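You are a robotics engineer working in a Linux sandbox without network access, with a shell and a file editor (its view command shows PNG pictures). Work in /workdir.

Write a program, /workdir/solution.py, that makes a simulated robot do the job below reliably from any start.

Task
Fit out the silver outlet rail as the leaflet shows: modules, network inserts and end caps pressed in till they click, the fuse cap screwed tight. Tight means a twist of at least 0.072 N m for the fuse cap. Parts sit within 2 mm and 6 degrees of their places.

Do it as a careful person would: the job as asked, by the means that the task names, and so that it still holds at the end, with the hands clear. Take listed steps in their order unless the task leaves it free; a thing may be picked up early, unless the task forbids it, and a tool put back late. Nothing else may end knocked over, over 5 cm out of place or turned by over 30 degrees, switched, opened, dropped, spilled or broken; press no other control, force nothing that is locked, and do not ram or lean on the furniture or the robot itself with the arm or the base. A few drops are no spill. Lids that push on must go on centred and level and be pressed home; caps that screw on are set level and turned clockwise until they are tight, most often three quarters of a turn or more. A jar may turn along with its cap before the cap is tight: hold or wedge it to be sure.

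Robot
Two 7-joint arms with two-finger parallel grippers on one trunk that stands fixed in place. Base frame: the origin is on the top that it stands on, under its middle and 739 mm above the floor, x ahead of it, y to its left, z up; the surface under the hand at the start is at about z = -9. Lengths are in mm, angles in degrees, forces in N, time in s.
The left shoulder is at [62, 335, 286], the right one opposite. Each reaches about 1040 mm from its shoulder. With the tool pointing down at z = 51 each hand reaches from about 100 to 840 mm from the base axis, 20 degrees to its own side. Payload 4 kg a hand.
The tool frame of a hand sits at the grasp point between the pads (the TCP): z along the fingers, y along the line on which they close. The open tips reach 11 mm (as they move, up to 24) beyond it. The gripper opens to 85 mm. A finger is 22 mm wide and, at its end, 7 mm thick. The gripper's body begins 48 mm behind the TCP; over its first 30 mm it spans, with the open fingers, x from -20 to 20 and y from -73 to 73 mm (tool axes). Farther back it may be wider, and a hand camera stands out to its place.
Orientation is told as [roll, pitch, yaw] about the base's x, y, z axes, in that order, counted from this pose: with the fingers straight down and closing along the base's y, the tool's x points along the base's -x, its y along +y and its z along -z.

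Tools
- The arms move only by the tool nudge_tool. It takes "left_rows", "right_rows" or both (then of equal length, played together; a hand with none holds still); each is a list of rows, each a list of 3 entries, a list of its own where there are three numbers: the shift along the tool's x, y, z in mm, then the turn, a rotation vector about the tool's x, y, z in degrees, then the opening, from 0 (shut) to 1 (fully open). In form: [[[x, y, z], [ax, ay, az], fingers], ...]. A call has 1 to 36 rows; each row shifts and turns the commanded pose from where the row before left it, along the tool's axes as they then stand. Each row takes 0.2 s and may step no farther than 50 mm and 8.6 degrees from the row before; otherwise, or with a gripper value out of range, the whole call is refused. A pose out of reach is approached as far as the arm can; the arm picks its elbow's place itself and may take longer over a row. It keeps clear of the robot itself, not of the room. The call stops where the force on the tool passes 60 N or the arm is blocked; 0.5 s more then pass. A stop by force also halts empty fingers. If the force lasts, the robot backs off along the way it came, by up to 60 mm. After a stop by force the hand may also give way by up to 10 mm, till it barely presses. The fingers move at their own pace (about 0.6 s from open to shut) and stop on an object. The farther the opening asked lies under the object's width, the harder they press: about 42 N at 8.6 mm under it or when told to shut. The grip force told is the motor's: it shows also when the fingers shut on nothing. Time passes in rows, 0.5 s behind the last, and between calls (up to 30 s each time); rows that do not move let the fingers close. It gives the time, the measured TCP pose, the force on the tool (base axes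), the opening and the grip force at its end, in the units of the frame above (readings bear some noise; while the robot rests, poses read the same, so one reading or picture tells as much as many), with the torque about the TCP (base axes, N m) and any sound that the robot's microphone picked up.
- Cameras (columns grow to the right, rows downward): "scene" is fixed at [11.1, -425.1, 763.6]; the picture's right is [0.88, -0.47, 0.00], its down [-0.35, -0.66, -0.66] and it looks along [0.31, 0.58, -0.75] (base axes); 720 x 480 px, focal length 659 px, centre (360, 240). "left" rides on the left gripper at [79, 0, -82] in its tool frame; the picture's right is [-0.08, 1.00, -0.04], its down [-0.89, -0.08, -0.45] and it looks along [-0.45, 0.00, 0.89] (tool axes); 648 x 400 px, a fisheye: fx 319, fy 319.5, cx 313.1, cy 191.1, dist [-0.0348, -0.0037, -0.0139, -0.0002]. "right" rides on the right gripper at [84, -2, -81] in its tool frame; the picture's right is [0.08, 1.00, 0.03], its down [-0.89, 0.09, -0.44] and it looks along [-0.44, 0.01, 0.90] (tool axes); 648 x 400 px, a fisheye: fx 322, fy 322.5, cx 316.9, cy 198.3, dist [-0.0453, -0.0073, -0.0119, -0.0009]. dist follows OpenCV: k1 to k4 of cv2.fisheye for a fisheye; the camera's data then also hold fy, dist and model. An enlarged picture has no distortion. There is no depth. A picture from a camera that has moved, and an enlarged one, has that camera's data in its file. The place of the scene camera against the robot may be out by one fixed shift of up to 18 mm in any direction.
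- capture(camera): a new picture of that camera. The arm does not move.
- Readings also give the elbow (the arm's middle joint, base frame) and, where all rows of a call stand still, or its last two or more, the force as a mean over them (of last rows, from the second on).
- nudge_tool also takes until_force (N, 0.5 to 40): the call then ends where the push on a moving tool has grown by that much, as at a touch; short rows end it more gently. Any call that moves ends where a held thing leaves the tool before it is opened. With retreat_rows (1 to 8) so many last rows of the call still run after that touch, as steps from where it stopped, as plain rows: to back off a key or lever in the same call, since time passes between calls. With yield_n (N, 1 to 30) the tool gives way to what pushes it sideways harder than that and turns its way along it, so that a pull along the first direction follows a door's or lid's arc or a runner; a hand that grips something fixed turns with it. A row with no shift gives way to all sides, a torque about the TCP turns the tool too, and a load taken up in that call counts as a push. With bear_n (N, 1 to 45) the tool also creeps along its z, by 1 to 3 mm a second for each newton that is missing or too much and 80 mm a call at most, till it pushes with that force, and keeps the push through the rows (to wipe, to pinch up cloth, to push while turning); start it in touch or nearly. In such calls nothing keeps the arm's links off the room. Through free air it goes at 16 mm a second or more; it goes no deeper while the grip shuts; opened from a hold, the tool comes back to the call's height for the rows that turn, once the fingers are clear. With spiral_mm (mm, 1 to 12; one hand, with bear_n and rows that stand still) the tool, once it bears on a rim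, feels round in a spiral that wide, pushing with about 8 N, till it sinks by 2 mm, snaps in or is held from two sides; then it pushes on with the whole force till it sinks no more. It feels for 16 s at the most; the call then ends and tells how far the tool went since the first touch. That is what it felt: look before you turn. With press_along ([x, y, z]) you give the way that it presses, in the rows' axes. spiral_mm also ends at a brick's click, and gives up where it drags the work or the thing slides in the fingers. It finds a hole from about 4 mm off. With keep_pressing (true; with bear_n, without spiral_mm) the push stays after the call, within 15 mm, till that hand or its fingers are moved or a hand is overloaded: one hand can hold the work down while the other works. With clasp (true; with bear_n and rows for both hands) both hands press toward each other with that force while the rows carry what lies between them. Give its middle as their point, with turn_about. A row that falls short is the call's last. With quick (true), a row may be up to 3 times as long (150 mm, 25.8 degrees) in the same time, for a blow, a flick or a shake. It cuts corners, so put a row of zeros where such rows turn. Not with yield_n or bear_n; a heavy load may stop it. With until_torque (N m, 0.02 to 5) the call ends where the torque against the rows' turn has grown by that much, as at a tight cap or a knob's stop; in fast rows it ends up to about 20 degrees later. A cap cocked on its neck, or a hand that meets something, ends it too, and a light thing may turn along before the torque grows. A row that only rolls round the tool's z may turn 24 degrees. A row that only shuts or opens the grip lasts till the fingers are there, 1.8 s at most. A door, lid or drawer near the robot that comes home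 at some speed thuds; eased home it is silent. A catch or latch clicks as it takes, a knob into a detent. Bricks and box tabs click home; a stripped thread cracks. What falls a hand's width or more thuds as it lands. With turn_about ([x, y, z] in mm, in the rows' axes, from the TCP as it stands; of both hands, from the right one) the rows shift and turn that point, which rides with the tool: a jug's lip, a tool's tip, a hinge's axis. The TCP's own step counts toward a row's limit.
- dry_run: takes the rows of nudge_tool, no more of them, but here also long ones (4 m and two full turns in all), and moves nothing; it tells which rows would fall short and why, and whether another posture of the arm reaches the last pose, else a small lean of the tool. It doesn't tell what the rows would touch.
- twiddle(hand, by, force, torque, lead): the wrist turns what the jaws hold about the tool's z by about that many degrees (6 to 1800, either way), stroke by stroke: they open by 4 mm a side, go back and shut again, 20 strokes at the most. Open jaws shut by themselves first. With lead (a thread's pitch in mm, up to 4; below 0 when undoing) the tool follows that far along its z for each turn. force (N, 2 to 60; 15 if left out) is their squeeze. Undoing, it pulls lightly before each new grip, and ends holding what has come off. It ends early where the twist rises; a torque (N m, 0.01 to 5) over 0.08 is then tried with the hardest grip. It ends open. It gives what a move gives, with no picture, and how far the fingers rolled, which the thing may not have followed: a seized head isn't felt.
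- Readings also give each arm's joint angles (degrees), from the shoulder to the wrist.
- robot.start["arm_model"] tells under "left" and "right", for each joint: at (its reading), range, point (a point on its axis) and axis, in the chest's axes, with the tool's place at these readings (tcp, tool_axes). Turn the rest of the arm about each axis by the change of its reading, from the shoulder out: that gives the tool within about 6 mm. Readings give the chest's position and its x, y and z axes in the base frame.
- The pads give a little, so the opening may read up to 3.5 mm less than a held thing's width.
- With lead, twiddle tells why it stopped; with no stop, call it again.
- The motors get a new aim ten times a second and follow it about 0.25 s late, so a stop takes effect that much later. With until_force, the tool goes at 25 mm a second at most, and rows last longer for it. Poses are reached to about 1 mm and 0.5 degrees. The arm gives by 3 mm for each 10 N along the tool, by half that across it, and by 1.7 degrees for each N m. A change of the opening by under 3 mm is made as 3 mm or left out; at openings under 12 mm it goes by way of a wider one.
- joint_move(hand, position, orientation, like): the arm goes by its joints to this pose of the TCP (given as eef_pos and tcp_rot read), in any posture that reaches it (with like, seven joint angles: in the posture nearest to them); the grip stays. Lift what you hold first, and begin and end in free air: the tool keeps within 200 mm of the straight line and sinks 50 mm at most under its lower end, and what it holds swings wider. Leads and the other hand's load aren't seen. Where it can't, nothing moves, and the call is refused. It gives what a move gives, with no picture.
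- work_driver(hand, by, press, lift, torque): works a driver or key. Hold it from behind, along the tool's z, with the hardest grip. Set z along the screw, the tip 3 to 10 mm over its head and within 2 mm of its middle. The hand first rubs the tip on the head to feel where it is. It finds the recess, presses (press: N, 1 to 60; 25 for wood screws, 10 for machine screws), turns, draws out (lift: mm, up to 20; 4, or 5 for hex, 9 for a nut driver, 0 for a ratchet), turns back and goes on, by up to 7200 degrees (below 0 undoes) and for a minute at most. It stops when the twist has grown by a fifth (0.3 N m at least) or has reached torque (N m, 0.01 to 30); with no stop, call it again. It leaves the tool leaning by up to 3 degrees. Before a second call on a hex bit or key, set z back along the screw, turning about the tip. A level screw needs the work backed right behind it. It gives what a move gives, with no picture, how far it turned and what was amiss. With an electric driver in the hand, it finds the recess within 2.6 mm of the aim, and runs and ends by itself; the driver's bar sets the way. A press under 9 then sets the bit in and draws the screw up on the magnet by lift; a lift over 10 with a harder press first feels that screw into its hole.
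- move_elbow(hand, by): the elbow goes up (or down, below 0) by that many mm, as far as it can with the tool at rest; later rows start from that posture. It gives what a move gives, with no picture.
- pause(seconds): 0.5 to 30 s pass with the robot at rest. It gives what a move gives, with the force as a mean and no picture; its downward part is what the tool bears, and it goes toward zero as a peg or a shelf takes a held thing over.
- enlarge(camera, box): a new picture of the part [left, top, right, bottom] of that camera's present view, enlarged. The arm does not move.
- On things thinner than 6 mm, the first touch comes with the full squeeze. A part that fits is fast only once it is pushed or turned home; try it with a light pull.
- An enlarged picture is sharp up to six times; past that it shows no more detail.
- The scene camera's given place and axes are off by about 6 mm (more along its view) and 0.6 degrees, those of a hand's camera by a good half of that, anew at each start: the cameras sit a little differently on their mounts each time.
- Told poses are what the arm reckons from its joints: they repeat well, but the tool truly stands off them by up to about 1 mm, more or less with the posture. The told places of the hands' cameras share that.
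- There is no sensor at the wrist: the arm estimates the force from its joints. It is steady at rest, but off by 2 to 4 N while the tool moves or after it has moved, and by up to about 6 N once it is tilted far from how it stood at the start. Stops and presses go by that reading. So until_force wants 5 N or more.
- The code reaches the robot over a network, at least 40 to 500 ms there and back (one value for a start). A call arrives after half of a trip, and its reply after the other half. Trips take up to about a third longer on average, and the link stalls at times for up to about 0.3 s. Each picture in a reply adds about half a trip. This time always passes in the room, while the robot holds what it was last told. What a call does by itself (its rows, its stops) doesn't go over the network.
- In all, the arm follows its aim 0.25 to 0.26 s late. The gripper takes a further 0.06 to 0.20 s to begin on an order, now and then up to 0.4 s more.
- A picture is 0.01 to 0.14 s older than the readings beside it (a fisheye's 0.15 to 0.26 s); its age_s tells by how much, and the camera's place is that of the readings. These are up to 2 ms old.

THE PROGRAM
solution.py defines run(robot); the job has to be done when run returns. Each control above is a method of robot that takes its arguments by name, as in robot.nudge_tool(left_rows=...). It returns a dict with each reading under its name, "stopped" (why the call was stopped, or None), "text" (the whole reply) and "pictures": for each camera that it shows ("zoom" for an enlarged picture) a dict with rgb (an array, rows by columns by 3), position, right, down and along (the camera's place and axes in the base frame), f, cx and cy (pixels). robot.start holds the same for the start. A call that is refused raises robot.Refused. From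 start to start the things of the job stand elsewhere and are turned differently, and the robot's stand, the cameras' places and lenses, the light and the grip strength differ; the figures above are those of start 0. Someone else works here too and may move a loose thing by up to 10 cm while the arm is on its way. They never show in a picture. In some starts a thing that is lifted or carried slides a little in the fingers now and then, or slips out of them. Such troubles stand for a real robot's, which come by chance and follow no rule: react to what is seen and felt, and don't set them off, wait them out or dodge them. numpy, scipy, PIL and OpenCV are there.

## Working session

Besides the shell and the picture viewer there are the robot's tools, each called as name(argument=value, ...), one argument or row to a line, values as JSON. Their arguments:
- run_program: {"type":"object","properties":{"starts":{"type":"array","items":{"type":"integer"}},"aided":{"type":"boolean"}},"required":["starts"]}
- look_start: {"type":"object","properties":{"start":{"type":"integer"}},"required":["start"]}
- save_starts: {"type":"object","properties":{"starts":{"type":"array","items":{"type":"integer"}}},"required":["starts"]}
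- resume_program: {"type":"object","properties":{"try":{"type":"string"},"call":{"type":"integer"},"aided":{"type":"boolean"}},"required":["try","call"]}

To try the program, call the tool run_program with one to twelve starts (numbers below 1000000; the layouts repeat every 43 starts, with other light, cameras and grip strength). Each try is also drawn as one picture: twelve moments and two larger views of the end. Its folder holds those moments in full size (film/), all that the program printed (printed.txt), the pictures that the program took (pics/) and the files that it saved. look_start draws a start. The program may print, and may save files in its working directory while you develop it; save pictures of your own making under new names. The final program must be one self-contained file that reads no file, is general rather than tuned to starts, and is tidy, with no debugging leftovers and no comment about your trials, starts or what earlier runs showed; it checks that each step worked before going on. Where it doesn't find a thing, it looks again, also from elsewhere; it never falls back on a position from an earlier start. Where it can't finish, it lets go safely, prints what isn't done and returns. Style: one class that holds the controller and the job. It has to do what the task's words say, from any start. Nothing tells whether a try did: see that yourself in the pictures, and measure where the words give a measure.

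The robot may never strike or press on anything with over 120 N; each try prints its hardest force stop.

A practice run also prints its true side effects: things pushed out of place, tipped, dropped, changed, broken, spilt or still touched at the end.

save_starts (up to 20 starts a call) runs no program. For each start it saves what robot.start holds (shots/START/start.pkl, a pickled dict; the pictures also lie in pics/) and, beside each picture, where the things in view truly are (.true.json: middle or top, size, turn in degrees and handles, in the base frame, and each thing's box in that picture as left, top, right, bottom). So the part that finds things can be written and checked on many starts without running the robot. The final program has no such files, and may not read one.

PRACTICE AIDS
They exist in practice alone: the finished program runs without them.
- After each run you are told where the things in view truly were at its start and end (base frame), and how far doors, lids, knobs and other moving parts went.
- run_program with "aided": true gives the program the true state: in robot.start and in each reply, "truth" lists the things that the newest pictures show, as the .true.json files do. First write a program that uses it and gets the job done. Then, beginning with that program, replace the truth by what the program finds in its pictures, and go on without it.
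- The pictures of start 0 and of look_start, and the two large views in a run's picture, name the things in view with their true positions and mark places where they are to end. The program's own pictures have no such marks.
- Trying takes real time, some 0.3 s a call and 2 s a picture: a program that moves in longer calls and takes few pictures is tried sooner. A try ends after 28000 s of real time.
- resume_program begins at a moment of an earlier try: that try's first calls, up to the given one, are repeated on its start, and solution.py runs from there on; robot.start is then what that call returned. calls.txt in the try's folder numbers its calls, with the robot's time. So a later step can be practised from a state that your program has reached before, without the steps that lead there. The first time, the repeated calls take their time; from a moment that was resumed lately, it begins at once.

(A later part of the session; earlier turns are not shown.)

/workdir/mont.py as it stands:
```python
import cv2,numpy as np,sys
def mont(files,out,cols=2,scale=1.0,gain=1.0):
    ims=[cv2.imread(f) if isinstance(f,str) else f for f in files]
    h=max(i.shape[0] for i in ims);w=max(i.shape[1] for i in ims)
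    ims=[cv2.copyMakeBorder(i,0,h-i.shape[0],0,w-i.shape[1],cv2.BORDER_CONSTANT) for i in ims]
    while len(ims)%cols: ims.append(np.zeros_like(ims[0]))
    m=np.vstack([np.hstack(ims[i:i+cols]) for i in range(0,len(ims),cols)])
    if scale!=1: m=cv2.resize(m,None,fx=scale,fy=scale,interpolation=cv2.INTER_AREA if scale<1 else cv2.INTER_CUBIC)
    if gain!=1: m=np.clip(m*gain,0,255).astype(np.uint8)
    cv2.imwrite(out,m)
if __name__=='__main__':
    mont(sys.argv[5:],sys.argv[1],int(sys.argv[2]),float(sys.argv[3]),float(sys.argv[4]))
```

```bash
cd /workdir && sed -n 222,300p runs/039_start229/log.txt | cut -c1-230
```

```text
#185 408s bear<click nudge l rows=7 bear_n=32 [200.3, -205.6, 62.9] [0.0, 0.5, 86.9] F [1.0, 11.2, 32.8] op 53.2 ['heard: snap']
#186 409s relax<let_go nudge l rows=2 [200.3, -205.6, 62.9] [0.0, 0.5, 86.9] F [1.6, 2.3, 15.2] op 53.2 
#187 410s set_fingers<let_go nudge l rows=1 [200.3, -205.5, 62.8] [0.0, 0.5, 86.9] F [2.9, 1.3, 2.2] op 58.4 
#188 411s move<withdraw nudge l rows=3 [199.7, -203.1, 84.9] [-0.2, 0.9, 86.9] F [2.1, 1.0, 0.6] op 58.4 
#189 412s move<withdraw nudge l rows=1 [201.0, -205.2, 93.4] [0.0, 0.4, 86.9] F [2.4, 1.6, 1.1] op 58.4 
== @211 yellow 412s
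  plan 1s yellow left seat press w 53 cost 2.3 lean 0>0 tilt 0>0
#190 414s set_fingers<pick nudge l rows=1 [200.9, -205.1, 92.9] [0.0, 0.4, 86.9] F [2.3, 1.6, 1.0] op 67.6 
#191 416s move<travel nudge l rows=9 [291.7, -24.6, 92.2] [0.3, 0.0, 124.2] F [2.2, -1.2, 2.6] op 67.6 
  @214 resight yellow 0.86/0.99/258 0.42/0.90/71 moved 1.3 0.1 tilt 0 
#192 418s move<pick nudge l rows=2 [291.3, -24.5, 90.6] [-0.4, -0.1, 124.0] F [3.2, 0.3, 0.6] op 67.6 
#193 420s feel<pick nudge l rows=8 until_force=9 [291.6, -25.5, 52.6] [0.1, -0.3, 124.5] F [1.1, -0.8, 1.1] op 67.2 
#194 421s set_fingers<pick nudge l rows=1 [291.3, -25.6, 53.1] [0.2, 0.1, 124.5] F [0.2, -0.5, 1.6] op 52.8 
#195 422s move<pick nudge l rows=3 [292.2, -24.6, 92.0] [0.2, 0.1, 124.5] F [0.7, 0.3, 2.2] op 52.8 
#196 REFUSED nudge_tool left it slipped out of the fingers 0 [72. 47. -9. 70.  8. 63. 12.]
#197 426s set_fingers<let_go nudge l rows=1 [196.8, -238.9, 119.9] [-0.1, -0.3, 86.4] F [0.7, 0.3, 3.5] op 58.4 
!! yellow: it slipped out of the fingers
== @220 yellow 426s
#198 428s move<travel nudge l rows=7 [203.5, -151.7, 193.3] [-0.2, 25.0, 86.4] F [0.7, 0.7, 1.3] op 58.4 
#199 431s move<travel nudge l rows=11 [216.0, -263.3, 209.4] [-0.1, -8.1, 126.5] F [2.3, -0.4, 2.2] op 58.4 
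  @224 resight teal 0.91/1.00/676 0.27/0.93/-8 0.39/0.84/73 0.35/0.92/98 moved 0.6 0.2 tilt 0 
  @224 resight insert 0.86/0.94/165 0.72/0.95/125 0.54/0.92/63 0.54/0.92/63 moved 0.8 1.1 tilt 90 
  @224 resight insert 0.72/0.90/149 0.62/0.92/109 0.62/0.91/89 0.49/0.92/54 moved 0.5 2.3 tilt 90 
  @224 spot 1s yellow NONE;
  @224 spot 7s yellow [ 194 -258   60] t89?;
#200 442s assume<swing joint l [268.8, -195.2, 159.8] [9.9, -13.2, 123.9] F [1.3, 0.4, 2.2] op 58.4 q [ 67  51  11  57 -19  86   0] dq 2 
#201 444s assume<swing joint l [338.8, -128.8, 131.8] [20.3, -9.0, 130.8] F [1.1, 0.1, 1.7] op 58.4 q [ 60  48  25  75 -38  77  21] dq 3 
#202 446s assume<swing joint l [238.7, -182.3, 136.6] [39.8, 8.9, 116.4] F [1.8, 0.4, 2.7] op 58.4 q [ 65  46  28  91 -64  74  58] dq 1 
#203 449s assume<swing joint l [189.8, -214.6, 149.4] [45.0, 31.6, 114.9] F [0.1, -0.3, 3.1] op 58.4 q [ 66  43  22 107 -86  66  92] dq 4 
#204 451s assume<swing joint l [183.9, -208.7, 144.4] [32.7, 49.6, 109.5] F [-0.3, -0.3, -0.4] op 58.4 q [  71   41   24  123 -110   62  128] dq 1 
#205 454s assume<swing joint l [199.5, -149.1, 116.6] [-0.2, 52.0, 87.4] F [0.0, 1.5, 1.2] op 58.4 q [  76   39   25  139 -134   59  162] dq 1 
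#206 455s move<travel nudge l rows=2 [199.3, -148.1, 117.3] [-0.1, 52.0, 87.5] F [0.1, 1.7, 1.7] op 58.4 
#207 457s assume<swing joint l [135.3, -220.3, 153.1] [28.7, 53.2, 96.8] F [0.0, 1.9, 3.3] op 58.4 q [  72   40   20  122 -108   62  133] dq 2 
#208 460s assume<swing joint l [105.0, -229.6, 165.6] [40.3, 41.2, 92.9] F [-0.1, 0.8, 4.1] op 58.4 q [ 70  42  16 104 -81  66 103] dq 3 
#209 462s assume<swing joint l [137.9, -213.7, 159.1] [36.4, 22.3, 85.9] F [0.2, 0.2, 2.9] op 58.4 q [ 70  44  17  86 -56  73  74] dq 0 
#210 464s assume<swing joint l [133.9, -214.1, 150.9] [25.7, -0.5, 73.7] F [1.6, 0.2, 1.3] op 58.4 q [ 73  51   5  62 -24  85  43] dq 0 
#211 467s assume<swing joint l [194.6, -260.9, 183.1] [0.1, -12.2, 87.6] F [1.8, 0.8, 2.1] op 58.4 q [77 58 -6 36  8 98 12] dq 0 
#212 468s move<travel nudge l rows=2 [194.9, -261.2, 183.9] [-0.1, -11.7, 87.6] F [1.0, 1.9, 3.3] op 58.4 
  @239 resight yellow 0.20/0.45/-295 0.22/0.42/-277 0.19/0.44/-302 moved 1.5 179.3 tilt 91 
  plan 5s yellow right detour  w 30 cost 5.2 lean 44>50 tilt 89>0
#213 474s set_fingers<pick nudge r rows=1 [162.9, -520.0, 224.7] [-34.0, -13.6, 114.0] F [1.8, 3.8, 2.1] op 45.2 
#214 477s assume<swing joint l [244.8, -290.6, 200.0] [-1.5, 7.9, 91.4] F [0.5, 0.0, 2.0] op 58.4 q [ 64  47 -21  58  17  69   6] dq 1 
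#215 479s assume<swing joint l [232.2, -312.3, 261.3] [-3.7, 30.4, 88.0] F [2.2, 1.1, 0.8] op 58.4 q [ 51  36 -36  80  25  41   0] dq 1 
#216 481s assume<swing joint l [209.1, -137.5, 362.0] [-9.9, 23.8, 91.3] F [1.3, 0.5, 2.7] op 58.4 q [ 41  10 -40  94  15  54   1] dq 2 
#217 483s assume<swing joint l [320.5, 120.3, 255.2] [-1.7, 0.0, 131.7] F [1.4, 1.0, 2.3] op 58.4 q [ 13   9 -31 108   7  64   2] dq 1 
#218 485s assume<swing joint l [218.8, 301.6, 217.2] [3.7, -24.0, 170.5] F [1.1, 1.2, 2.4] op 58.4 q [-14   8 -21 123   0  74   1] dq 4 
#219 491s move<travel nudge r rows=25 [229.8, -320.5, 112.3] [-28.0, 36.2, -110.0] F [0.6, -1.7, 1.7] op 45.2 
  @247 resight yellow 0.21/0.32/-103 0.08/0.28/-165 moved 1.1 1.3 tilt 89 
!! yellow: it is not where it was
== @247 yellow 491s
#220 493s move<travel nudge r rows=7 [191.4, -376.9, 195.2] [0.2, 24.6, -110.2] F [2.0, 0.6, -0.3] op 45.2 
#221 495s assume<swing joint r [211.5, -331.9, 207.0] [-0.1, 8.1, -90.9] F [0.5, 0.5, -0.8] op 45.2 q [-100   39 -124  138   27   65   48] dq 1 
#222 496s assume<swing joint r [210.3, -268.3, 210.8] [0.2, -8.2, -70.1] F [1.4, 0.5, 0.9] op 45.2 q [ -79   19 -128  136   25   63   46] dq 1 
#223 498s move<travel nudge r rows=2 [211.1, -269.3, 210.9] [-0.2, -7.6, -70.1] F [2.2, 1.4, 0.1] op 45.2 
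  @253 resight teal 0.84/1.00/628 0.25/0.91/-55 0.27/0.86/-51 0.32/0.91/47 moved 0.7 0.2 tilt 0 
  @253 resight fuse cap 0.73/0.98/134 0.32/0.57/-32 moved 1.0 1.2 tilt 0 
  @253 resight insert 0.72/0.92/129 0.63/0.95/99 0.53/0.91/59 0.49/0.94/51 moved 1.2 1.2 tilt 90 
  @253 resight insert 0.75/0.89/167 0.66/0.96/136 0.54/0.85/66 0.50/0.92/63 moved 0.7 2.3 tilt 90 
  @253 resight end cap 0.66/0.98/335 0.66/0.98/329 moved 0.4 0.2 tilt 90 
  @253 spot 1s yellow NONE;
  @253 spot 7s yellow [ 206 -267   52] t84?;
#224 509s assume<swing joint r [237.7, -342.5, 184.9] [-3.0, 21.8, -81.4] F [-1.0, 0.7, 1.2] op 45.2 q [ -93   46 -100  132   26   63   74] dq 1 
#225 511s assume<swing joint r [206.0, -377.0, 109.6] [0.0, 52.3, -88.2] F [-0.6, 0.7, -0.2] op 45.2 q [-106   71  -72  128   26   63  102] dq 1 
#226 512s move<travel nudge r rows=2 [206.8, -376.6, 109.8] [0.3, 51.7, -87.9] F [-0.7, -0.1, 0.4] op 45.2 
#227 515s assume<swing joint r [193.7, -335.9, 118.9] [-29.5, 34.3, -95.1] F [-0.4, -1.4, -0.2] op 45.2 q [-78  66 -77 128  30  70  69] dq 1 
#228 517s assume<swing joint r [187.6, -313.1, 130.7] [-35.8, 7.6, -87.8] F [0.2, -0.7, 0.1] op 45.2 q [-50  60 -82 129  33  77  35] dq 2 
#229 520s assume<swing joint r [195.9, -284.7, 147.4] [-25.7, -16.4, -82.0] F [-0.9, -0.5, 0.6] op 45.2 q [-23  56 -88 129  37  84   1] dq 3 
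#230 522s assume<swing joint r [202.0, -231.7, 171.6] [-0.1, -26.9, -88.0] F [2.1, 1.3, 1.1] op 45.2 q [  4  51 -94 130  41  91 -34] dq 3 
#231 523s move<travel nudge r rows=2 [201.5, -230.8, 171.3] [-0.2, -26.9, -88.0] F [1.5, 0.6, 1.0] op 45.2 
  @263 resight yellow 0.28/0.59/-122 0.35/0.62/-65 0.27/0.59/-124 moved 1.5 179.4 tilt 96 
  plan 7s yellow right detour  w 30 cost 5.2 lean 45>40 tilt 84>0
#232 531s set_fingers<pick nudge r rows=1 [201.6, -230.8, 171.4] [-0.1, -26.9, -88.0] F [1.5, 0.6, 0.8] op 45.2 
#233 534s assume<swing joint r [199.1, -220.2, 158.3] [-22.0, -22.0, -40.6] F [2.2, 0.9, 0.7] op 45.2 q [ 11  53 -88 128  42  91   7] dq 2 
#234 537s assume<swing joint r [195.5, -211.2, 142.7] [-34.6, -2.9, -0.5] F [2.1, 1.9, 2.6] op 45.2 q [ 18  58 -84 126  43  94  45] dq 2 
#235 539s assume<swing joint r [190.5, -202.9, 127.2] [-34.3, 21.6, 35.5] F [3.2, -0.4, 2.4] op 45.2 q [ 26  63 -79 124  44  96  83] dq 1 
#236 542s assume<swing joint r [185.2, -197.5, 109.8] [-14.9, 42.6, 80.5] F [2.7, 1.8, 2.1] op 45.2 q [ 32  68 -76 122  46  99 121] dq 1 
#237 543s move<travel nudge r rows=2 [185.2, -196.4, 111.2] [-14.4, 42.8, 80.8] F [2.1, 0.4, 1.4] op 45.2 
  @270 resight yellow 0.32/0.62/-30 0.32/0.63/-34 moved 0.8 0.4 tilt 84 
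!! yellow: it is not where it was
```

```bash
cd /workdir && sed -n 300,600p runs/039_start229/log.txt | grep -v -E "assume|move<|settle" | cut -c1-230 | head -120
```

```text
!! yellow: it is not where it was
== @270 yellow 543s
  @281 resight teal 0.88/1.00/614 0.31/0.91/35 0.28/0.85/-25 0.34/0.92/80 moved 0.8 0.2 tilt 0 
  @281 resight insert 0.66/0.93/102 0.64/0.96/110 0.45/0.87/33 0.45/0.93/41 moved 1.1 1.1 tilt 90 
  @281 resight insert 0.66/0.92/127 0.61/0.96/110 0.35/0.90/8 0.45/0.93/43 moved 0.6 2.3 tilt 90 
  @281 resight end cap 0.80/0.99/174 0.80/0.99/174 0.81/0.99/175 moved 2.5 0.3 tilt 90 
  @281 spot 1s yellow NONE;
  @281 spot 8s yellow NONE;
  @292 resight insert 0.74/0.81/58 0.70/0.90/61 0.65/0.80/41 0.69/0.88/52 moved 1.0 1.5 tilt 90 
  @292 spot 1s yellow NONE;
  @292 spot 7s yellow [ 197 -261   61] t59?;
  @302 resight yellow 0.22/0.55/-182 0.15/0.54/-303 moved 0.5 2.0 tilt 58 
  plan 7s yellow left detour  w 26 cost 4.4 lean 24>2 tilt 59>78
#264 637s set_fingers<pick nudge l rows=1 [219.1, 301.3, 217.2] [3.7, -24.0, 170.3] F [0.8, 1.2, 2.1] op 40.4 
  @313 resight yellow 0.33/0.66/-23 0.21/0.72/-35 moved 1.7 1.1 tilt 59 
!! yellow: it is not where it was
== @313 yellow 657s
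  @317 resight teal 0.87/1.00/637 0.30/0.90/20 0.36/0.90/67 0.38/0.91/133 moved 0.5 0.2 tilt 0 
  @317 resight fuse cap 0.81/0.97/80 0.29/0.59/-15 moved 1.4 1.2 tilt 0 
  @317 resight insert 0.89/0.89/203 0.79/0.93/160 0.63/0.89/99 0.66/0.90/103 moved 1.0 1.1 tilt 90 
  @317 resight insert 0.83/0.86/115 0.72/0.91/89 0.59/0.81/49 0.54/0.85/40 moved 1.7 2.3 tilt 90 
  @317 resight end cap 0.85/0.99/198 0.70/0.99/174 moved 1.0 0.2 tilt 90 
  @317 spot 1s yellow NONE;
  @317 spot 8s yellow [ 206 -263   43] t87?;
  @325 resight yellow 0.39/0.64/-22 0.37/0.72/-14 0.42/0.68/12 moved 3.8 4.4 tilt 87 
  plan 7s yellow left detour  w 34 cost 4.0 lean 4>15 tilt 87>78
#282 694s set_fingers<pick nudge l rows=1 [207.0, -266.1, 166.4] [-0.1, -12.0, 90.1] F [1.1, 0.6, 1.0] op 48.4 
  @328 resight yellow 0.41/0.76/21 0.32/0.53/-59 moved 2.9 3.0 tilt 89 
!! yellow: it is not where it was
== @328 yellow 698s
  @334 resight teal 0.88/1.00/685 0.28/0.91/-11 0.33/0.84/-3 0.38/0.90/117 moved 0.3 0.2 tilt 0 
  @334 resight fuse cap 0.81/0.98/80 0.37/0.51/-10 moved 1.2 1.2 tilt 0 
  @334 resight insert 0.84/0.93/171 0.73/0.92/147 0.62/0.92/96 0.60/0.90/86 moved 0.6 1.1 tilt 90 
  @334 resight insert 0.84/0.93/190 0.74/0.95/156 0.52/0.90/61 0.50/0.91/56 moved 0.5 2.3 tilt 90 
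  @334 resight end cap 0.81/0.99/178 0.81/0.99/164 moved 0.6 0.2 tilt 90 
  @334 spot 1s yellow NONE;
  @334 spot 6s yellow [ 205 -268   47] t83;
  plan 8s yellow left detour  w 34 cost 4.9 lean 8>23 tilt 83>78
#288 723s set_fingers<pick nudge l rows=1 [233.8, -259.1, 209.3] [-0.1, -8.1, 179.8] F [1.2, 1.1, 2.0] op 48.4 
  @341 resight yellow 0.43/0.80/23 0.39/0.83/18 moved 0.2 0.3 tilt 83 
!! yellow: it is not where it was
== @341 yellow 736s
  @345 resight teal 0.85/0.98/293 0.40/0.85/55 0.32/0.84/4 0.34/0.89/30 moved 1.7 0.2 tilt 0 
  @345 resight insert 0.87/0.96/208 0.75/0.95/154 0.69/0.94/118 0.62/0.93/87 moved 2.1 1.1 tilt 90 
  @345 resight insert 0.83/0.94/180 0.74/0.96/154 0.61/0.92/83 0.55/0.95/78 moved 2.1 2.3 tilt 90 
  @345 spot 1s yellow NONE;
  @345 spot 7s yellow [ 200 -277   51] t152?;
  @352 resight yellow 0.25/0.67/-177 0.18/0.56/-222 moved 2.8 1.5 tilt 151 
  plan 1s yellow left detour  w 26 cost 8.4 lean 12>62 tilt 152>78
#301 764s set_fingers<pick nudge l rows=1 [305.6, -246.8, 107.1] [0.1, 52.3, 16.4] F [0.7, 2.1, 1.8] op 40.4 
  @355 resight yellow 0.47/0.70/32 0.41/0.69/7 moved 3.8 1.2 tilt 153 
#304 772s feel<pick nudge l rows=8 until_force=9 [202.9, -278.6, 76.3] [0.5, -12.7, 85.2] F [2.4, -0.1, 1.6] op 40.4 
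#305 773s set_fingers<pick nudge l rows=1 [203.0, -278.7, 76.6] [0.4, -12.7, 85.2] F [2.4, -0.3, 2.0] op 30.0 
#306 774s set_fingers<let_go nudge l rows=1 [203.0, -278.7, 76.5] [0.4, -12.7, 85.2] F [2.4, -0.2, 1.6] op 36.4 
!! yellow: the fingers did not close on it
== @360 yellow 775s
  @368 resight teal 0.74/0.93/230 0.28/0.85/-20 0.30/0.80/-27 0.37/0.88/53 moved 1.1 0.2 tilt 0 
  @368 resight insert 0.85/0.95/190 0.77/0.93/143 0.67/0.93/108 0.62/0.91/80 moved 0.9 1.1 tilt 90 
  @368 resight insert 0.87/0.94/194 0.77/0.95/147 0.66/0.92/105 0.58/0.94/79 moved 0.8 2.3 tilt 90 
  @368 resight end cap 0.83/0.99/224 0.83/1.00/224 0.84/0.99/225 moved 1.0 0.2 tilt 90 
  @368 spot 0s yellow NONE;
  @368 spot 6s yellow [ 202 -280   49] t148;
  plan 3s yellow right detour  w 30 cost 7.9 lean 49>22 tilt 148>78
#314 798s set_fingers<pick nudge r rows=1 [163.0, -520.1, 225.7] [-34.2, -13.7, 113.9] F [3.8, 1.9, 0.5] op 45.2 
  @379 resight yellow 0.47/0.72/34 0.44/0.70/16 moved 1.0 2.0 tilt 147 
#325 824s feel<pick nudge r rows=9 until_force=9 [203.6, -317.2, 66.3] [-8.4, 47.3, -98.1] F [-1.2, -0.7, 1.4] op 45.2 
#326 826s set_fingers<pick nudge r rows=1 [203.7, -317.3, 66.3] [-8.3, 47.3, -98.0] F [-1.1, -0.7, 1.4] op 17.2 
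#327 826s set_fingers<let_go nudge r rows=1 [203.7, -317.3, 66.4] [-8.3, 47.3, -98.0] F [-1.2, -0.6, 1.4] op 36.4 
!! yellow: the fingers did not close on it
== @384 yellow 828s
  @390 resight teal 0.81/1.00/591 0.28/0.88/-19 0.26/0.89/-51 0.31/0.91/40 moved 0.5 0.2 tilt 0 
  @390 resight fuse cap 0.76/0.95/73 0.39/0.46/-12 moved 0.8 1.2 tilt 0 
  @390 resight insert 0.73/0.92/147 0.63/0.95/112 0.53/0.91/64 0.52/0.95/64 moved 0.6 1.2 tilt 90 
  @390 resight insert 0.80/0.87/192 0.67/0.95/132 0.57/0.83/78 0.48/0.90/54 moved 0.2 2.3 tilt 90 
  @390 resight end cap 0.63/0.95/275 0.57/0.97/238 moved 0.2 0.4 tilt 90 
  @390 spot 0s yellow NONE;
  @390 spot 7s yellow [ 195 -261   52] t88?;
  @397 resight yellow 0.29/0.58/-117 0.19/0.59/-175 moved 4.5 3.2 tilt 87 
  plan 4s yellow right detour  w 34 cost 5.1 lean 24>23 tilt 88>78
#338 859s set_fingers<pick nudge r rows=1 [190.6, -371.0, 109.7] [0.0, 52.0, -90.5] F [0.6, -0.4, 1.9] op 48.4 
  @405 resight yellow 0.25/0.50/-79 0.23/0.33/-116 moved 4.5 1.3 tilt 89 
!! yellow: it is not where it was
== @405 yellow 874s
#348 REFUSED joint_move right joint_move was refused: it found no way there; nothing moved [  19.   52. -113.  133.   29.   93.   71.] [   5.   52. -105.  133.   32.   85.   35.]
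#350 REFUSED joint_move right joint_move was refused: it found no way there; nothing moved [  19.   52. -113.  133.   29.   93.   71.] [  11.   51. -109.  133.   31.   88.   54.]
#352 REFUSED joint_move right joint_move was refused: it found no way there; nothing moved [  19.   52. -113.  133.   29.   93.   71.] [  16.   52. -111.  133.   30.   91.   62.]
#356 REFUSED joint_move right joint_move was refused: it found no way there; nothing moved [  39.   44. -126.  133.   26.  102.  157.] [  29.   45. -124.  130.   30.   94.  123.]
#358 REFUSED joint_move right joint_move was refused: it found no way there; nothing moved [  39.   44. -126.  133.   26.  102.  157.] [  35.   45. -125.  132.   28.   99.  139.]
#359 REFUSED joint_move right joint_move was refused: it found no way there; nothing moved [  37.   45. -125.  132.   27.  100.  148.] [  35.   45. -125.  132.   28.   99.  139.]
  @439 resight teal 0.85/0.99/564 0.25/0.92/-27 0.26/0.85/-39 0.29/0.89/-6 moved 1.2 0.2 tilt 0 
  @439 resight fuse cap 0.79/0.97/78 0.43/0.43/-8 moved 3.1 1.2 tilt 0 
  @439 resight insert 0.77/0.91/185 0.67/0.93/132 0.62/0.90/109 0.58/0.92/88 moved 0.6 1.1 tilt 90 
  @439 resight insert 0.73/0.88/152 0.60/0.93/112 0.54/0.84/64 0.51/0.91/66 moved 1.1 2.3 tilt 90 
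  @439 resight end cap 0.78/1.00/210 0.62/0.99/135 moved 2.0 0.5 tilt 90 
  @439 spot 0s yellow NONE;
  @439 spot 7s yellow [ 201 -268   45] t86?;
  @449 resight yellow 0.18/0.65/-212 0.18/0.64/-213 moved 1.6 1.7 tilt 86 
  plan 4s yellow left detour  w 34 cost 6.6 lean 4>21 tilt 86>84
#391 972s set_fingers<pick nudge l rows=1 [218.8, 301.1, 216.9] [3.9, -24.2, 170.4] F [1.0, -0.9, 2.0] op 48.4 
  @463 resight yellow 0.54/0.75/71 0.39/0.75/12 moved 0.7 2.3 tilt 87 
#405 1002s feel<pick nudge l rows=8 until_force=9 [198.4, -266.6, 67.3] [3.5, 2.1, 178.6] F [0.7, -1.3, 1.8] op 48.4 
#406 1003s set_fingers<pick nudge l rows=1 [198.2, -267.5, 68.5] [3.7, 2.2, 178.5] F [0.6, -3.5, 3.1] op 34.4 
#408 REFUSED nudge_tool left it slipped out of the fingers 0 [ 25.  47. -30.  84.   4.  62. -50.]
#409 1008s set_fingers<let_go nudge l rows=1 [349.2, -59.2, 110.5] [6.0, -19.6, 178.1] F [0.5, 0.1, 1.9] op 39.2 
!! yellow: it slipped out of the fingers
== @469 yellow 1008s
  @477 resight teal 0.87/0.99/361 0.29/0.90/1 0.36/0.87/29 0.37/0.89/55 moved 1.2 0.3 tilt 0 
  @477 resight fuse cap 0.78/0.97/76 0.43/0.49/-5 moved 0.5 1.2 tilt 0 
  @477 resight insert 0.81/0.94/87 0.82/0.97/84 0.69/0.87/56 0.68/0.89/55 moved 0.4 2.3 tilt 90 
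  @477 resight end cap 0.82/0.99/205 0.82/0.99/204 moved 0.6 1.7 tilt 83 
  @477 spot 1s yellow [309 -56  21] t0;
  plan 4s yellow left seat press w 53 cost 6.3 lean 0>0 tilt 0>0
#416 1026s set_fingers<pick nudge l rows=1 [367.4, -41.6, 210.5] [0.2, -8.4, -141.8] F [1.4, 0.5, 2.8] op 67.2 
  @481 resight yellow 0.86/0.99/258 0.29/0.91/-1 moved 1.0 0.4 tilt 0 
#420 1032s feel<pick nudge l rows=8 until_force=9 [309.1, -56.1, 52.1] [-0.2, -0.2, 175.4] F [1.2, 0.4, -1.1] op 67.2 
#421 1034s set_fingers<pick nudge l rows=1 [309.1, -56.3, 52.4] [-0.1, -0.2, 175.4] F [1.8, -0.2, -1.3] op 52.8 
  @487 grip yellow 0.79/0.99/223 0.81/0.99/230 0.80/0.99/226 4 best 0.81 d [-0.2 -0.1  0.3] [ 0.  -0.1  0. ] 
  @487 rail 0.80/0.72/276 0.80/0.72/278 d [-1.5  0.4  0. ] yaw -93.50 
  home [ 197.9 -235.8   64.1] mouth 86.8
#425 1043s feel<sink nudge l rows=7 until_force=9 [198.0, -236.1, 89.7] [0.4, 0.0, 86.3] F [1.3, -1.4, 2.5] op 52.8 
```

```bash
cd /workdir && cat pic.py | head -20; python pic.py runs/039_start229 /tmp/a.png 3 0.66 222 224 239 253 325 334; cat src/n_looking.py
```

```text
"""pic.py rundir out cols scale call..: montage of the pictures taken at these call numbers"""
import sys,glob,os
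from mont import mont
def files(d):
    calls=[int(l.split()[0]) for l in open(d+'/calls.txt') if 'enlarge' in l]
    fs=sorted(glob.glob(d+'/pics/*_zoom.png'),key=lambda f:int(os.path.basename(f).split('_')[0]))
    return dict(zip(calls,fs))
if __name__=='__main__':
    m=files(sys.argv[1]); mont([m[int(c)] for c in sys.argv[5:]],sys.argv[2],int(sys.argv[3]),float(sys.argv[4]),1.6)
    # ----- What is where -----

    def pose_of(self, part):
        return self.rail @ frame(part.seat.place) if part.seat else part.pose

    def things(self, but=None):
        """The boxes of the board, the rail and every part whose place is known."""
        boxes = placed(enlarged(board_boxes(), self.scale), self.board) + placed(self.bare_rail.boxes, self.rail)
        for part in self.parts:
            if part is not but and (part.seat or part.known):
                boxes += placed(part.shape.boxes, self.pose_of(part))
        return boxes

    def ground(self, points):
        """The height of the board or the bench under some points, with the step between them eased."""
        inner = placed(enlarged([box([-255, -115, -500], [255, 115, 500])], self.scale), self.board)
        return self.board[2, 3] - BOARD_THICKNESS * self.scale * np.clip(distance_to(inner, points) / 30, 0, 1)

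    def furnish(self, leaflet, half_width):
        """Sets out what the arms have to keep clear of."""
        self.room = fixtures(shifted(self.board, -BOARD_THICKNESS * self.scale * Z))
        self.room.append(box([-half_width, -10, -120], [half_width, 305, 3], leaflet))
        self.attainable = {hand: elbow_range(hand, self.joints(hand), self.room) for hand in MIRROR}
        self.berths = self.berths or {hand: self.find_berths(hand) for hand in MIRROR}

    # ----- Looking -----

    def view_of(self, picture, camera):
        blind = [piece for hand in MIRROR for piece in self.arm(hand)[:7 if hand == camera else None]]
        view = make_view(picture, camera, blind)
        view.pose = view.told @ self.mounts[camera]
        return view

    def photo(self, hand, target, radius):
        """An enlarged picture of what lies within a radius of a point, with the board's grey as it shows there."""
        whole = make_view(self.robot.start['pictures'][hand])
        whole.pose = self.tool(hand) @ self.brackets[hand] @ self.mounts[hand]
        rim = np.column_stack([disc(2 * radius), np.zeros(24)]) @ align(Z, whole.pose[:3, 3] - target).T
        pixels, size = project(whole, target + rim), np.array(whole.rgb.shape[1::-1])
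        side = int(np.clip(np.ptp(pixels, axis=0).mean(), 70, 310))
        corner = np.clip(pixels.mean(0) - side / 2, 0, size - side).astype(int)
        reply = self.robot.enlarge(camera=hand, box=[*corner.tolist(), *(corner + side).tolist()])
        view = self.view_of(reply['pictures']['zoom'], hand)
        points = apply(self.board, np.mgrid[-255:256:15, -30:121:15, 0:1].reshape(3, -1).T * self.scale)
        points = points[in_sight(view, points)]
        view.grey = np.median(self.greys[hand] or [view.grey], 0)
        if len(points) > 150 and radius > 80:
            samples = sample(view, 2, project(view, points)[None])
            view.grey = (np.exp(np.median(samples, (0, 1))) - 40) * BOARD_TINT
            self.greys[hand].append(view.grey)
        return view

    def viewpoint(self, hand, target, distance, yaw, tilt):
        """The tool pose that has a point in the free part of the camera's view."""
        axes = tool_axes(yaw, tilt)
        pose = frame(target - axes @ (self.brackets[hand][:3, 3] + distance * unit(Z - X / 3.5)), axes)
        return self.raised(pose, self.carried(hand))

    def look_from(self, hand, target, distance, yaw, tilt, radius, latitude=180):
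        """A picture of a point, taken as nearly as the arm allows with that yaw and tilt."""
        changes = itertools.product(range(-latitude, latitude + 1, 20), (0, -15, 15, -30, 30), (1, 0.85, 1.2))
        changes = sorted((change for change in changes if abs(change[1]) < latitude / 2),
                         key=lambda change: abs(change[0]) + 3 * abs(change[1]) + 200 * abs(change[2] - 1))
        self.go_to_any(hand, (self.viewpoint(hand, target, distance * farther, yaw + around, tilt + lean)
                              for around, lean, farther in changes))
        return self.photo(hand, target, radius)

    def look_at(self, target, distance, angles, radius, latitude=180):
        """A picture of a point by either hand, from one of some yaws and tilts: a list of one, or of none."""
        for hand, (yaw, tilt) in itertools.product(self.hands(), angles):
            with contextlib.suppress(Setback):
                return [self.look_from(hand, target, distance, yaw, tilt, radius, latitude)]
        return []

    def tour(self, hand):
        """Pictures of the board and the rail from several sides."""
        side, facing, views = -MIRROR[hand][1], heading(self.board[:3, 1]), []
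        stations = [([side * 175, 20, 0], 340, 60, -5), ([side * 110, -75, 30], 170, 75, 40),
                    ([side * 10, 60, 0], 340, 120, 0), ([side * 20, -75, 30], 190, 175, -20),
                    ([side * 175, 70, 0], 340, 190, 0), ([side * 90, -75, 30], 170, 265, 0)]
        for aim, distance, yaw, tilt in stations:
            with contextlib.suppress(Setback):
                views.append(self.look_from(hand, apply(self.board, aim), distance, facing + side * yaw, tilt,
                                            distance / 2))
        return views

    def first_sight(self):
        """Finds the board roughly, before anything moves. Gives the views that it took."""
        pictures = self.robot.start['pictures']
        for _ in range(3):
            views = [self.view_of(picture, camera) for camera, picture in pictures.items()]
            guesses = [guess for view in views for guess in board_guesses(view)]
            score, self.board, self.scale, _ = find_board(views, guesses)
            if score > 0.42:
                return views
            for hand in MIRROR:
                self.move(hand, [shifted(self.tool(hand), [-20, 50, 0] * MIRROR[hand])])
            pictures = {camera: self.robot.capture(camera=camera)['pictures'][camera] for camera in pictures}
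        raise Setback('the board is not to be seen')

    def survey(self):
        """Measures the board, the rail and the cameras' mounts, reads the leaflet and finds the parts."""
        first = self.first_sight()
        self.furnish(self.board @ frame([0, 145, 0], turn(X * 60)), 320)
        self.ceiling = self.board[2, 3] + 70
        views = self.tour('right') + self.tour('left')
        guesses = [(self.board @ frame(X * shift), self.scale) for shift in range(-45, 46, 15)]
        _, self.board, scale, mounts = find_board(first + views, guesses)
        for view in views:
            view.pose = view.told @ mounts[view.camera]
        ways_round = [self.board @ frame(RAIL_ON_BOARD * scale) @ yawed(yaw) for yaw in (0, 180)]
        rail = max(ways_round, key=lambda pose: edge_match(scaled(rail_shape(), scale), pose, views, 2)[0])
        self.rail, self.scale, finer = calibrate(rail_shape(), rail, scale, views, [4, 3, 2, 1.5, 1, 1, 0.7, 0.7], 6)
        self.mounts, self.bare_rail = {**mounts, **finer}, scaled(rail_shape(), self.scale)
        if judge(self.bare_rail, self.rail, views).edges < 0.4:
            raise Setback('the rail is not to be seen')
        self.board[2, 3] = self.rail[2, 3]
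        self.ceiling = self.rail[2, 3] + 60 * self.scale + 8
        self.seats = seats_for(self.read_leaflet(views), self.scale)
        for seat in self.seats:
            shape = scaled(part_shape(seat.kind), self.scale)
            self.parts.append(Record(kind=seat.kind, shape=shape, holds=holds_of(seat.kind, shape), pose=self.board,
                                     known=False, certain=False, missing=False, seat=None, failures=[], shifts=0))
        self.spot(views, apply(self.board, [[x, y, 0] for x in (-350, 320) for y in (-130, 190)]), 60)
        for part in self.parts:
            if not part.known:
                with contextlib.suppress(Setback):
                    self.look_for(part)

    def read_leaflet(self, views):
        """Finds the leaflet and tells the order of modules that it shows."""
        facing = heading(self.board[:3, 1])
        _, leaflet = find_leaflet(self.overviews(views), self.board, self.things()[2:])
        for aside, radius in ((0, 110), (40, 170), (-40, 170), (180, 170)):
            fresh = self.look_at(apply(leaflet, PLAN_ON_LEAFLET), 300, [(facing + aside, -15)], radius)
            views += fresh
            score, leaflet = find_leaflet(self.overviews(views), self.board, self.things()[2:])
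            clarity, order = read_order(fresh[0], leaflet) if fresh else (0, None)
            if score > 0.4 and clarity > 0.55:
                self.furnish(leaflet, 222)
                return order
        raise Setback('the leaflet cannot be read')

    def overviews(self, views):
        return [view for view in views if view.pose[2, 3] > self.board[2, 3] + 235] or views

    def spot(self, views, corners, margin, poses_of=lying_poses):
        """Finds, around some points, those parts whose places are not known. Dark ones come last."""
        for dark in (False, True):
            sought = [part for part in self.parts if not (part.seat or part.known) and (part.kind in DARK) == dark]
            if not sought or not views:
                continue
            area = make_area(self.overviews(views), corners, margin, 2, self.things()[2:] * (poses_of is lying_poses))
            area.grid[..., 2] = self.ground(area.grid)
            for part in sought:
                found = sightings(part.shape, poses_of(part.shape), views, area, self.things() + self.room[-1:])
                if found:
                    gaps = [differing(part.shape, other.pose, found[0].pose) for other in found]
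                    rivals = [other.weight for other, (way, angle) in zip(found, gaps) if way < 20 and angle > 30]
                    part.pose, part.known = found[0].pose, True
                    part.certain = found[0].weight - max(rivals, default=0) > 60

    def look_for(self, part):
        """Looks for a part around where it was last, then all over the bench."""
        part.known = False
        aims = [[x, y, 0] for y in (60, -170) for x in (0, -220, 200, -400)]
        last = apply(part.pose, part.shape.middle) * [1, 1, 0] + self.board[2, 3] * Z
        for aim in [last] + sorted(apply(self.board, aims), key=lambda aim: np.linalg.norm(aim - last)):
            views = []
            for around, tilt in ((0, 25), (40, -8)):
                yaw = heading(-self.tool(self.hands()[0])[:3, 0]) + around
                views += self.look_at(aim, 300, [(yaw, tilt)], 160)
            self.drop_stale(views)
            for poses_of, margin in ((lying_poses, 210), (tumbled_poses, 170)):
                self.spot(views, [aim], margin, poses_of)
                part.missing = not part.known
                if part.known:
                    return
        raise Setback('it is nowhere to be seen')

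    def drop_stale(self, views):
        """Forgets the places of loose parts that fresh views do not show there."""
        for part in self.parts:
            if part.known and not part.seat:
                others, points = self.things(part), apply(part.pose, part.shape.spots)
                showing = [view for view in views if in_sight(view, points, others).mean() > 0.7]
                part.known = not showing or self.resight(part, showing).credible

    def resight(self, part, views):
        """A loose part as fresh views show it, if it is about where it was."""
        def fitted(pose):
            flat = levelled(part.shape, pose)
            pose, tilt = (pose, 1.5) if flat is None else (flat, 0.1)
            return fit_pose(part.shape, pose, views, [5, 3, 2, 1.5, 1], [2, 2, 0.4, tilt, tilt, 4], screens=others)

        others = self.things(part)
        sighting = likeliest(part.shape, part.pose, fitted, 20 if part.certain else 5)
        sighting.credible |= sighting.edges > 0.68
        return sighting

    def examine(self, part):
        """Looks at a part from both of its ends, to tell which way it lies."""
        middle, views = apply(part.pose, part.shape.middle), []
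        yaw = heading(part.pose[:3, 2 if abs(part.pose[2, 2]) < 0.7 else 0])
        for toward in (yaw, yaw + 180):
            angles = sorted([(toward, -27), (toward + 180, 52)],
                            key=lambda pair: apart(frame(axes=tool_axes(*pair)), self.tool(self.hands()[0]))[1])
            views += self.look_at(middle, 210, angles, 55, 40)
        sighting, part.certain = self.resight(part, views), True
        if sighting.credible:
            part.pose = sighting.pose

    def fitted_rail(self):
        """The rail's shape with all that is home in it."""
        return joined(self.bare_rail, [(part.shape, part.seat.place) for part in self.parts
                                       if part.seat and part.seat.done])

    def refit_rail(self, hand, views, guesses):
        """Follows the rail, which lies loose, by what is fitted in it and what shows of it past a hand's load."""
        screens = placed(enlarged(board_boxes()[2:], self.scale), self.board)
        screens += placed([(middle, half + 2) for middle, half in self.load[hand]], self.tool(hand))
        screens += [piece for part in self.parts if part.known and not part.seat
                    for piece in placed(part.shape.boxes, part.pose)]
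        shape, fits = self.fitted_rail(), []
        for reaches, spread in (([2, 1.5, 1, 0.7], 1), ([9, 7, 5, 3, 2, 1.5, 1, 0.7], 5)):
            fits += [fit_pose(shape, guess, views, reaches, [spread, spread, 0.01, 0.01, 0.01, spread / 3],
                              screens=screens) for guess in guesses]
        best = max(fits, key=lambda fit: fit.edges - 0.002 * min(apart(fit.pose, self.rail)[0], 50))
        if best.edges > 0.3:
            self.board, self.rail = best.pose @ inverse(self.rail) @ self.board, best.pose
        return best.edges > 0.3

    def find_rail(self, hand):
        """Looks for the rail from farther off, around where it was."""
        middle, yaw = self.rail[:3, 3], heading(-self.tool(hand)[:3, 0])
        views = [self.look_from(hand, apply(self.rail, X * along), 280, yaw, 10, 150) for along in (-80, 80)]
        area = make_area(views, [middle], 300 * self.scale, 2.5)
        area.grid[..., 2] = middle[2]
        poses = [frame(axes=self.rail[:3, :3]) @ yawed(yaw) for yaw in range(-20, 21)]
        found = search(self.fitted_rail(), poses, area, 0.3, 4, 130)
        self.refit_rail(hand, views, [self.rail] + [pose for _, pose in found])

    def grip_seen(self, hand, part, grip, view):
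        """The tool's pose in the frame of the part that it holds, which may have slid or turned in the fingers.

        The hand shades the part, so only edges count, and the more of a change they tell, the plainer they must be.
        """
        def fitted(pose, spread=(1, 0.7, 0.7, 0.4, 0.4, 0.4)):
            return fit_pose(part.shape, pose, [view], [4, 3, 2, 1.5, 1, 0.7, 0.7], spread, axes)

        def slipped(slide, swing):
            return fitted(moved(held, np.append(-Z * slide, axes[:, 1] * swing), pads), (2, 0.7, 2, 0.7, 5, 0.7))

        tool = self.tool(hand)
        held, axes, pads = tool @ inverse(grip), tool[:3, :3], apply(tool, Z * (tip_reach(self.opening(hand)) - 5))
        fits = [fitted(held), slipped(0, 0)]
        if max(fit.edges for fit in fits) < 0.65:
            fits += [slipped(slide, swing) for slide in (0, 5) for swing in (0, -10, 10, -22, 22, -35, 35)]
        best = max(fits, key=lambda fit: fit.edges + 0.06 * (fit is fits[0]) - 0.003 * apart(held, fit.pose)[1])
        if best.edges < 0.3:
            return grip
        return inverse(likeliest(part.shape, best.pose, fitted, 20, 2).pose) @ tool
```

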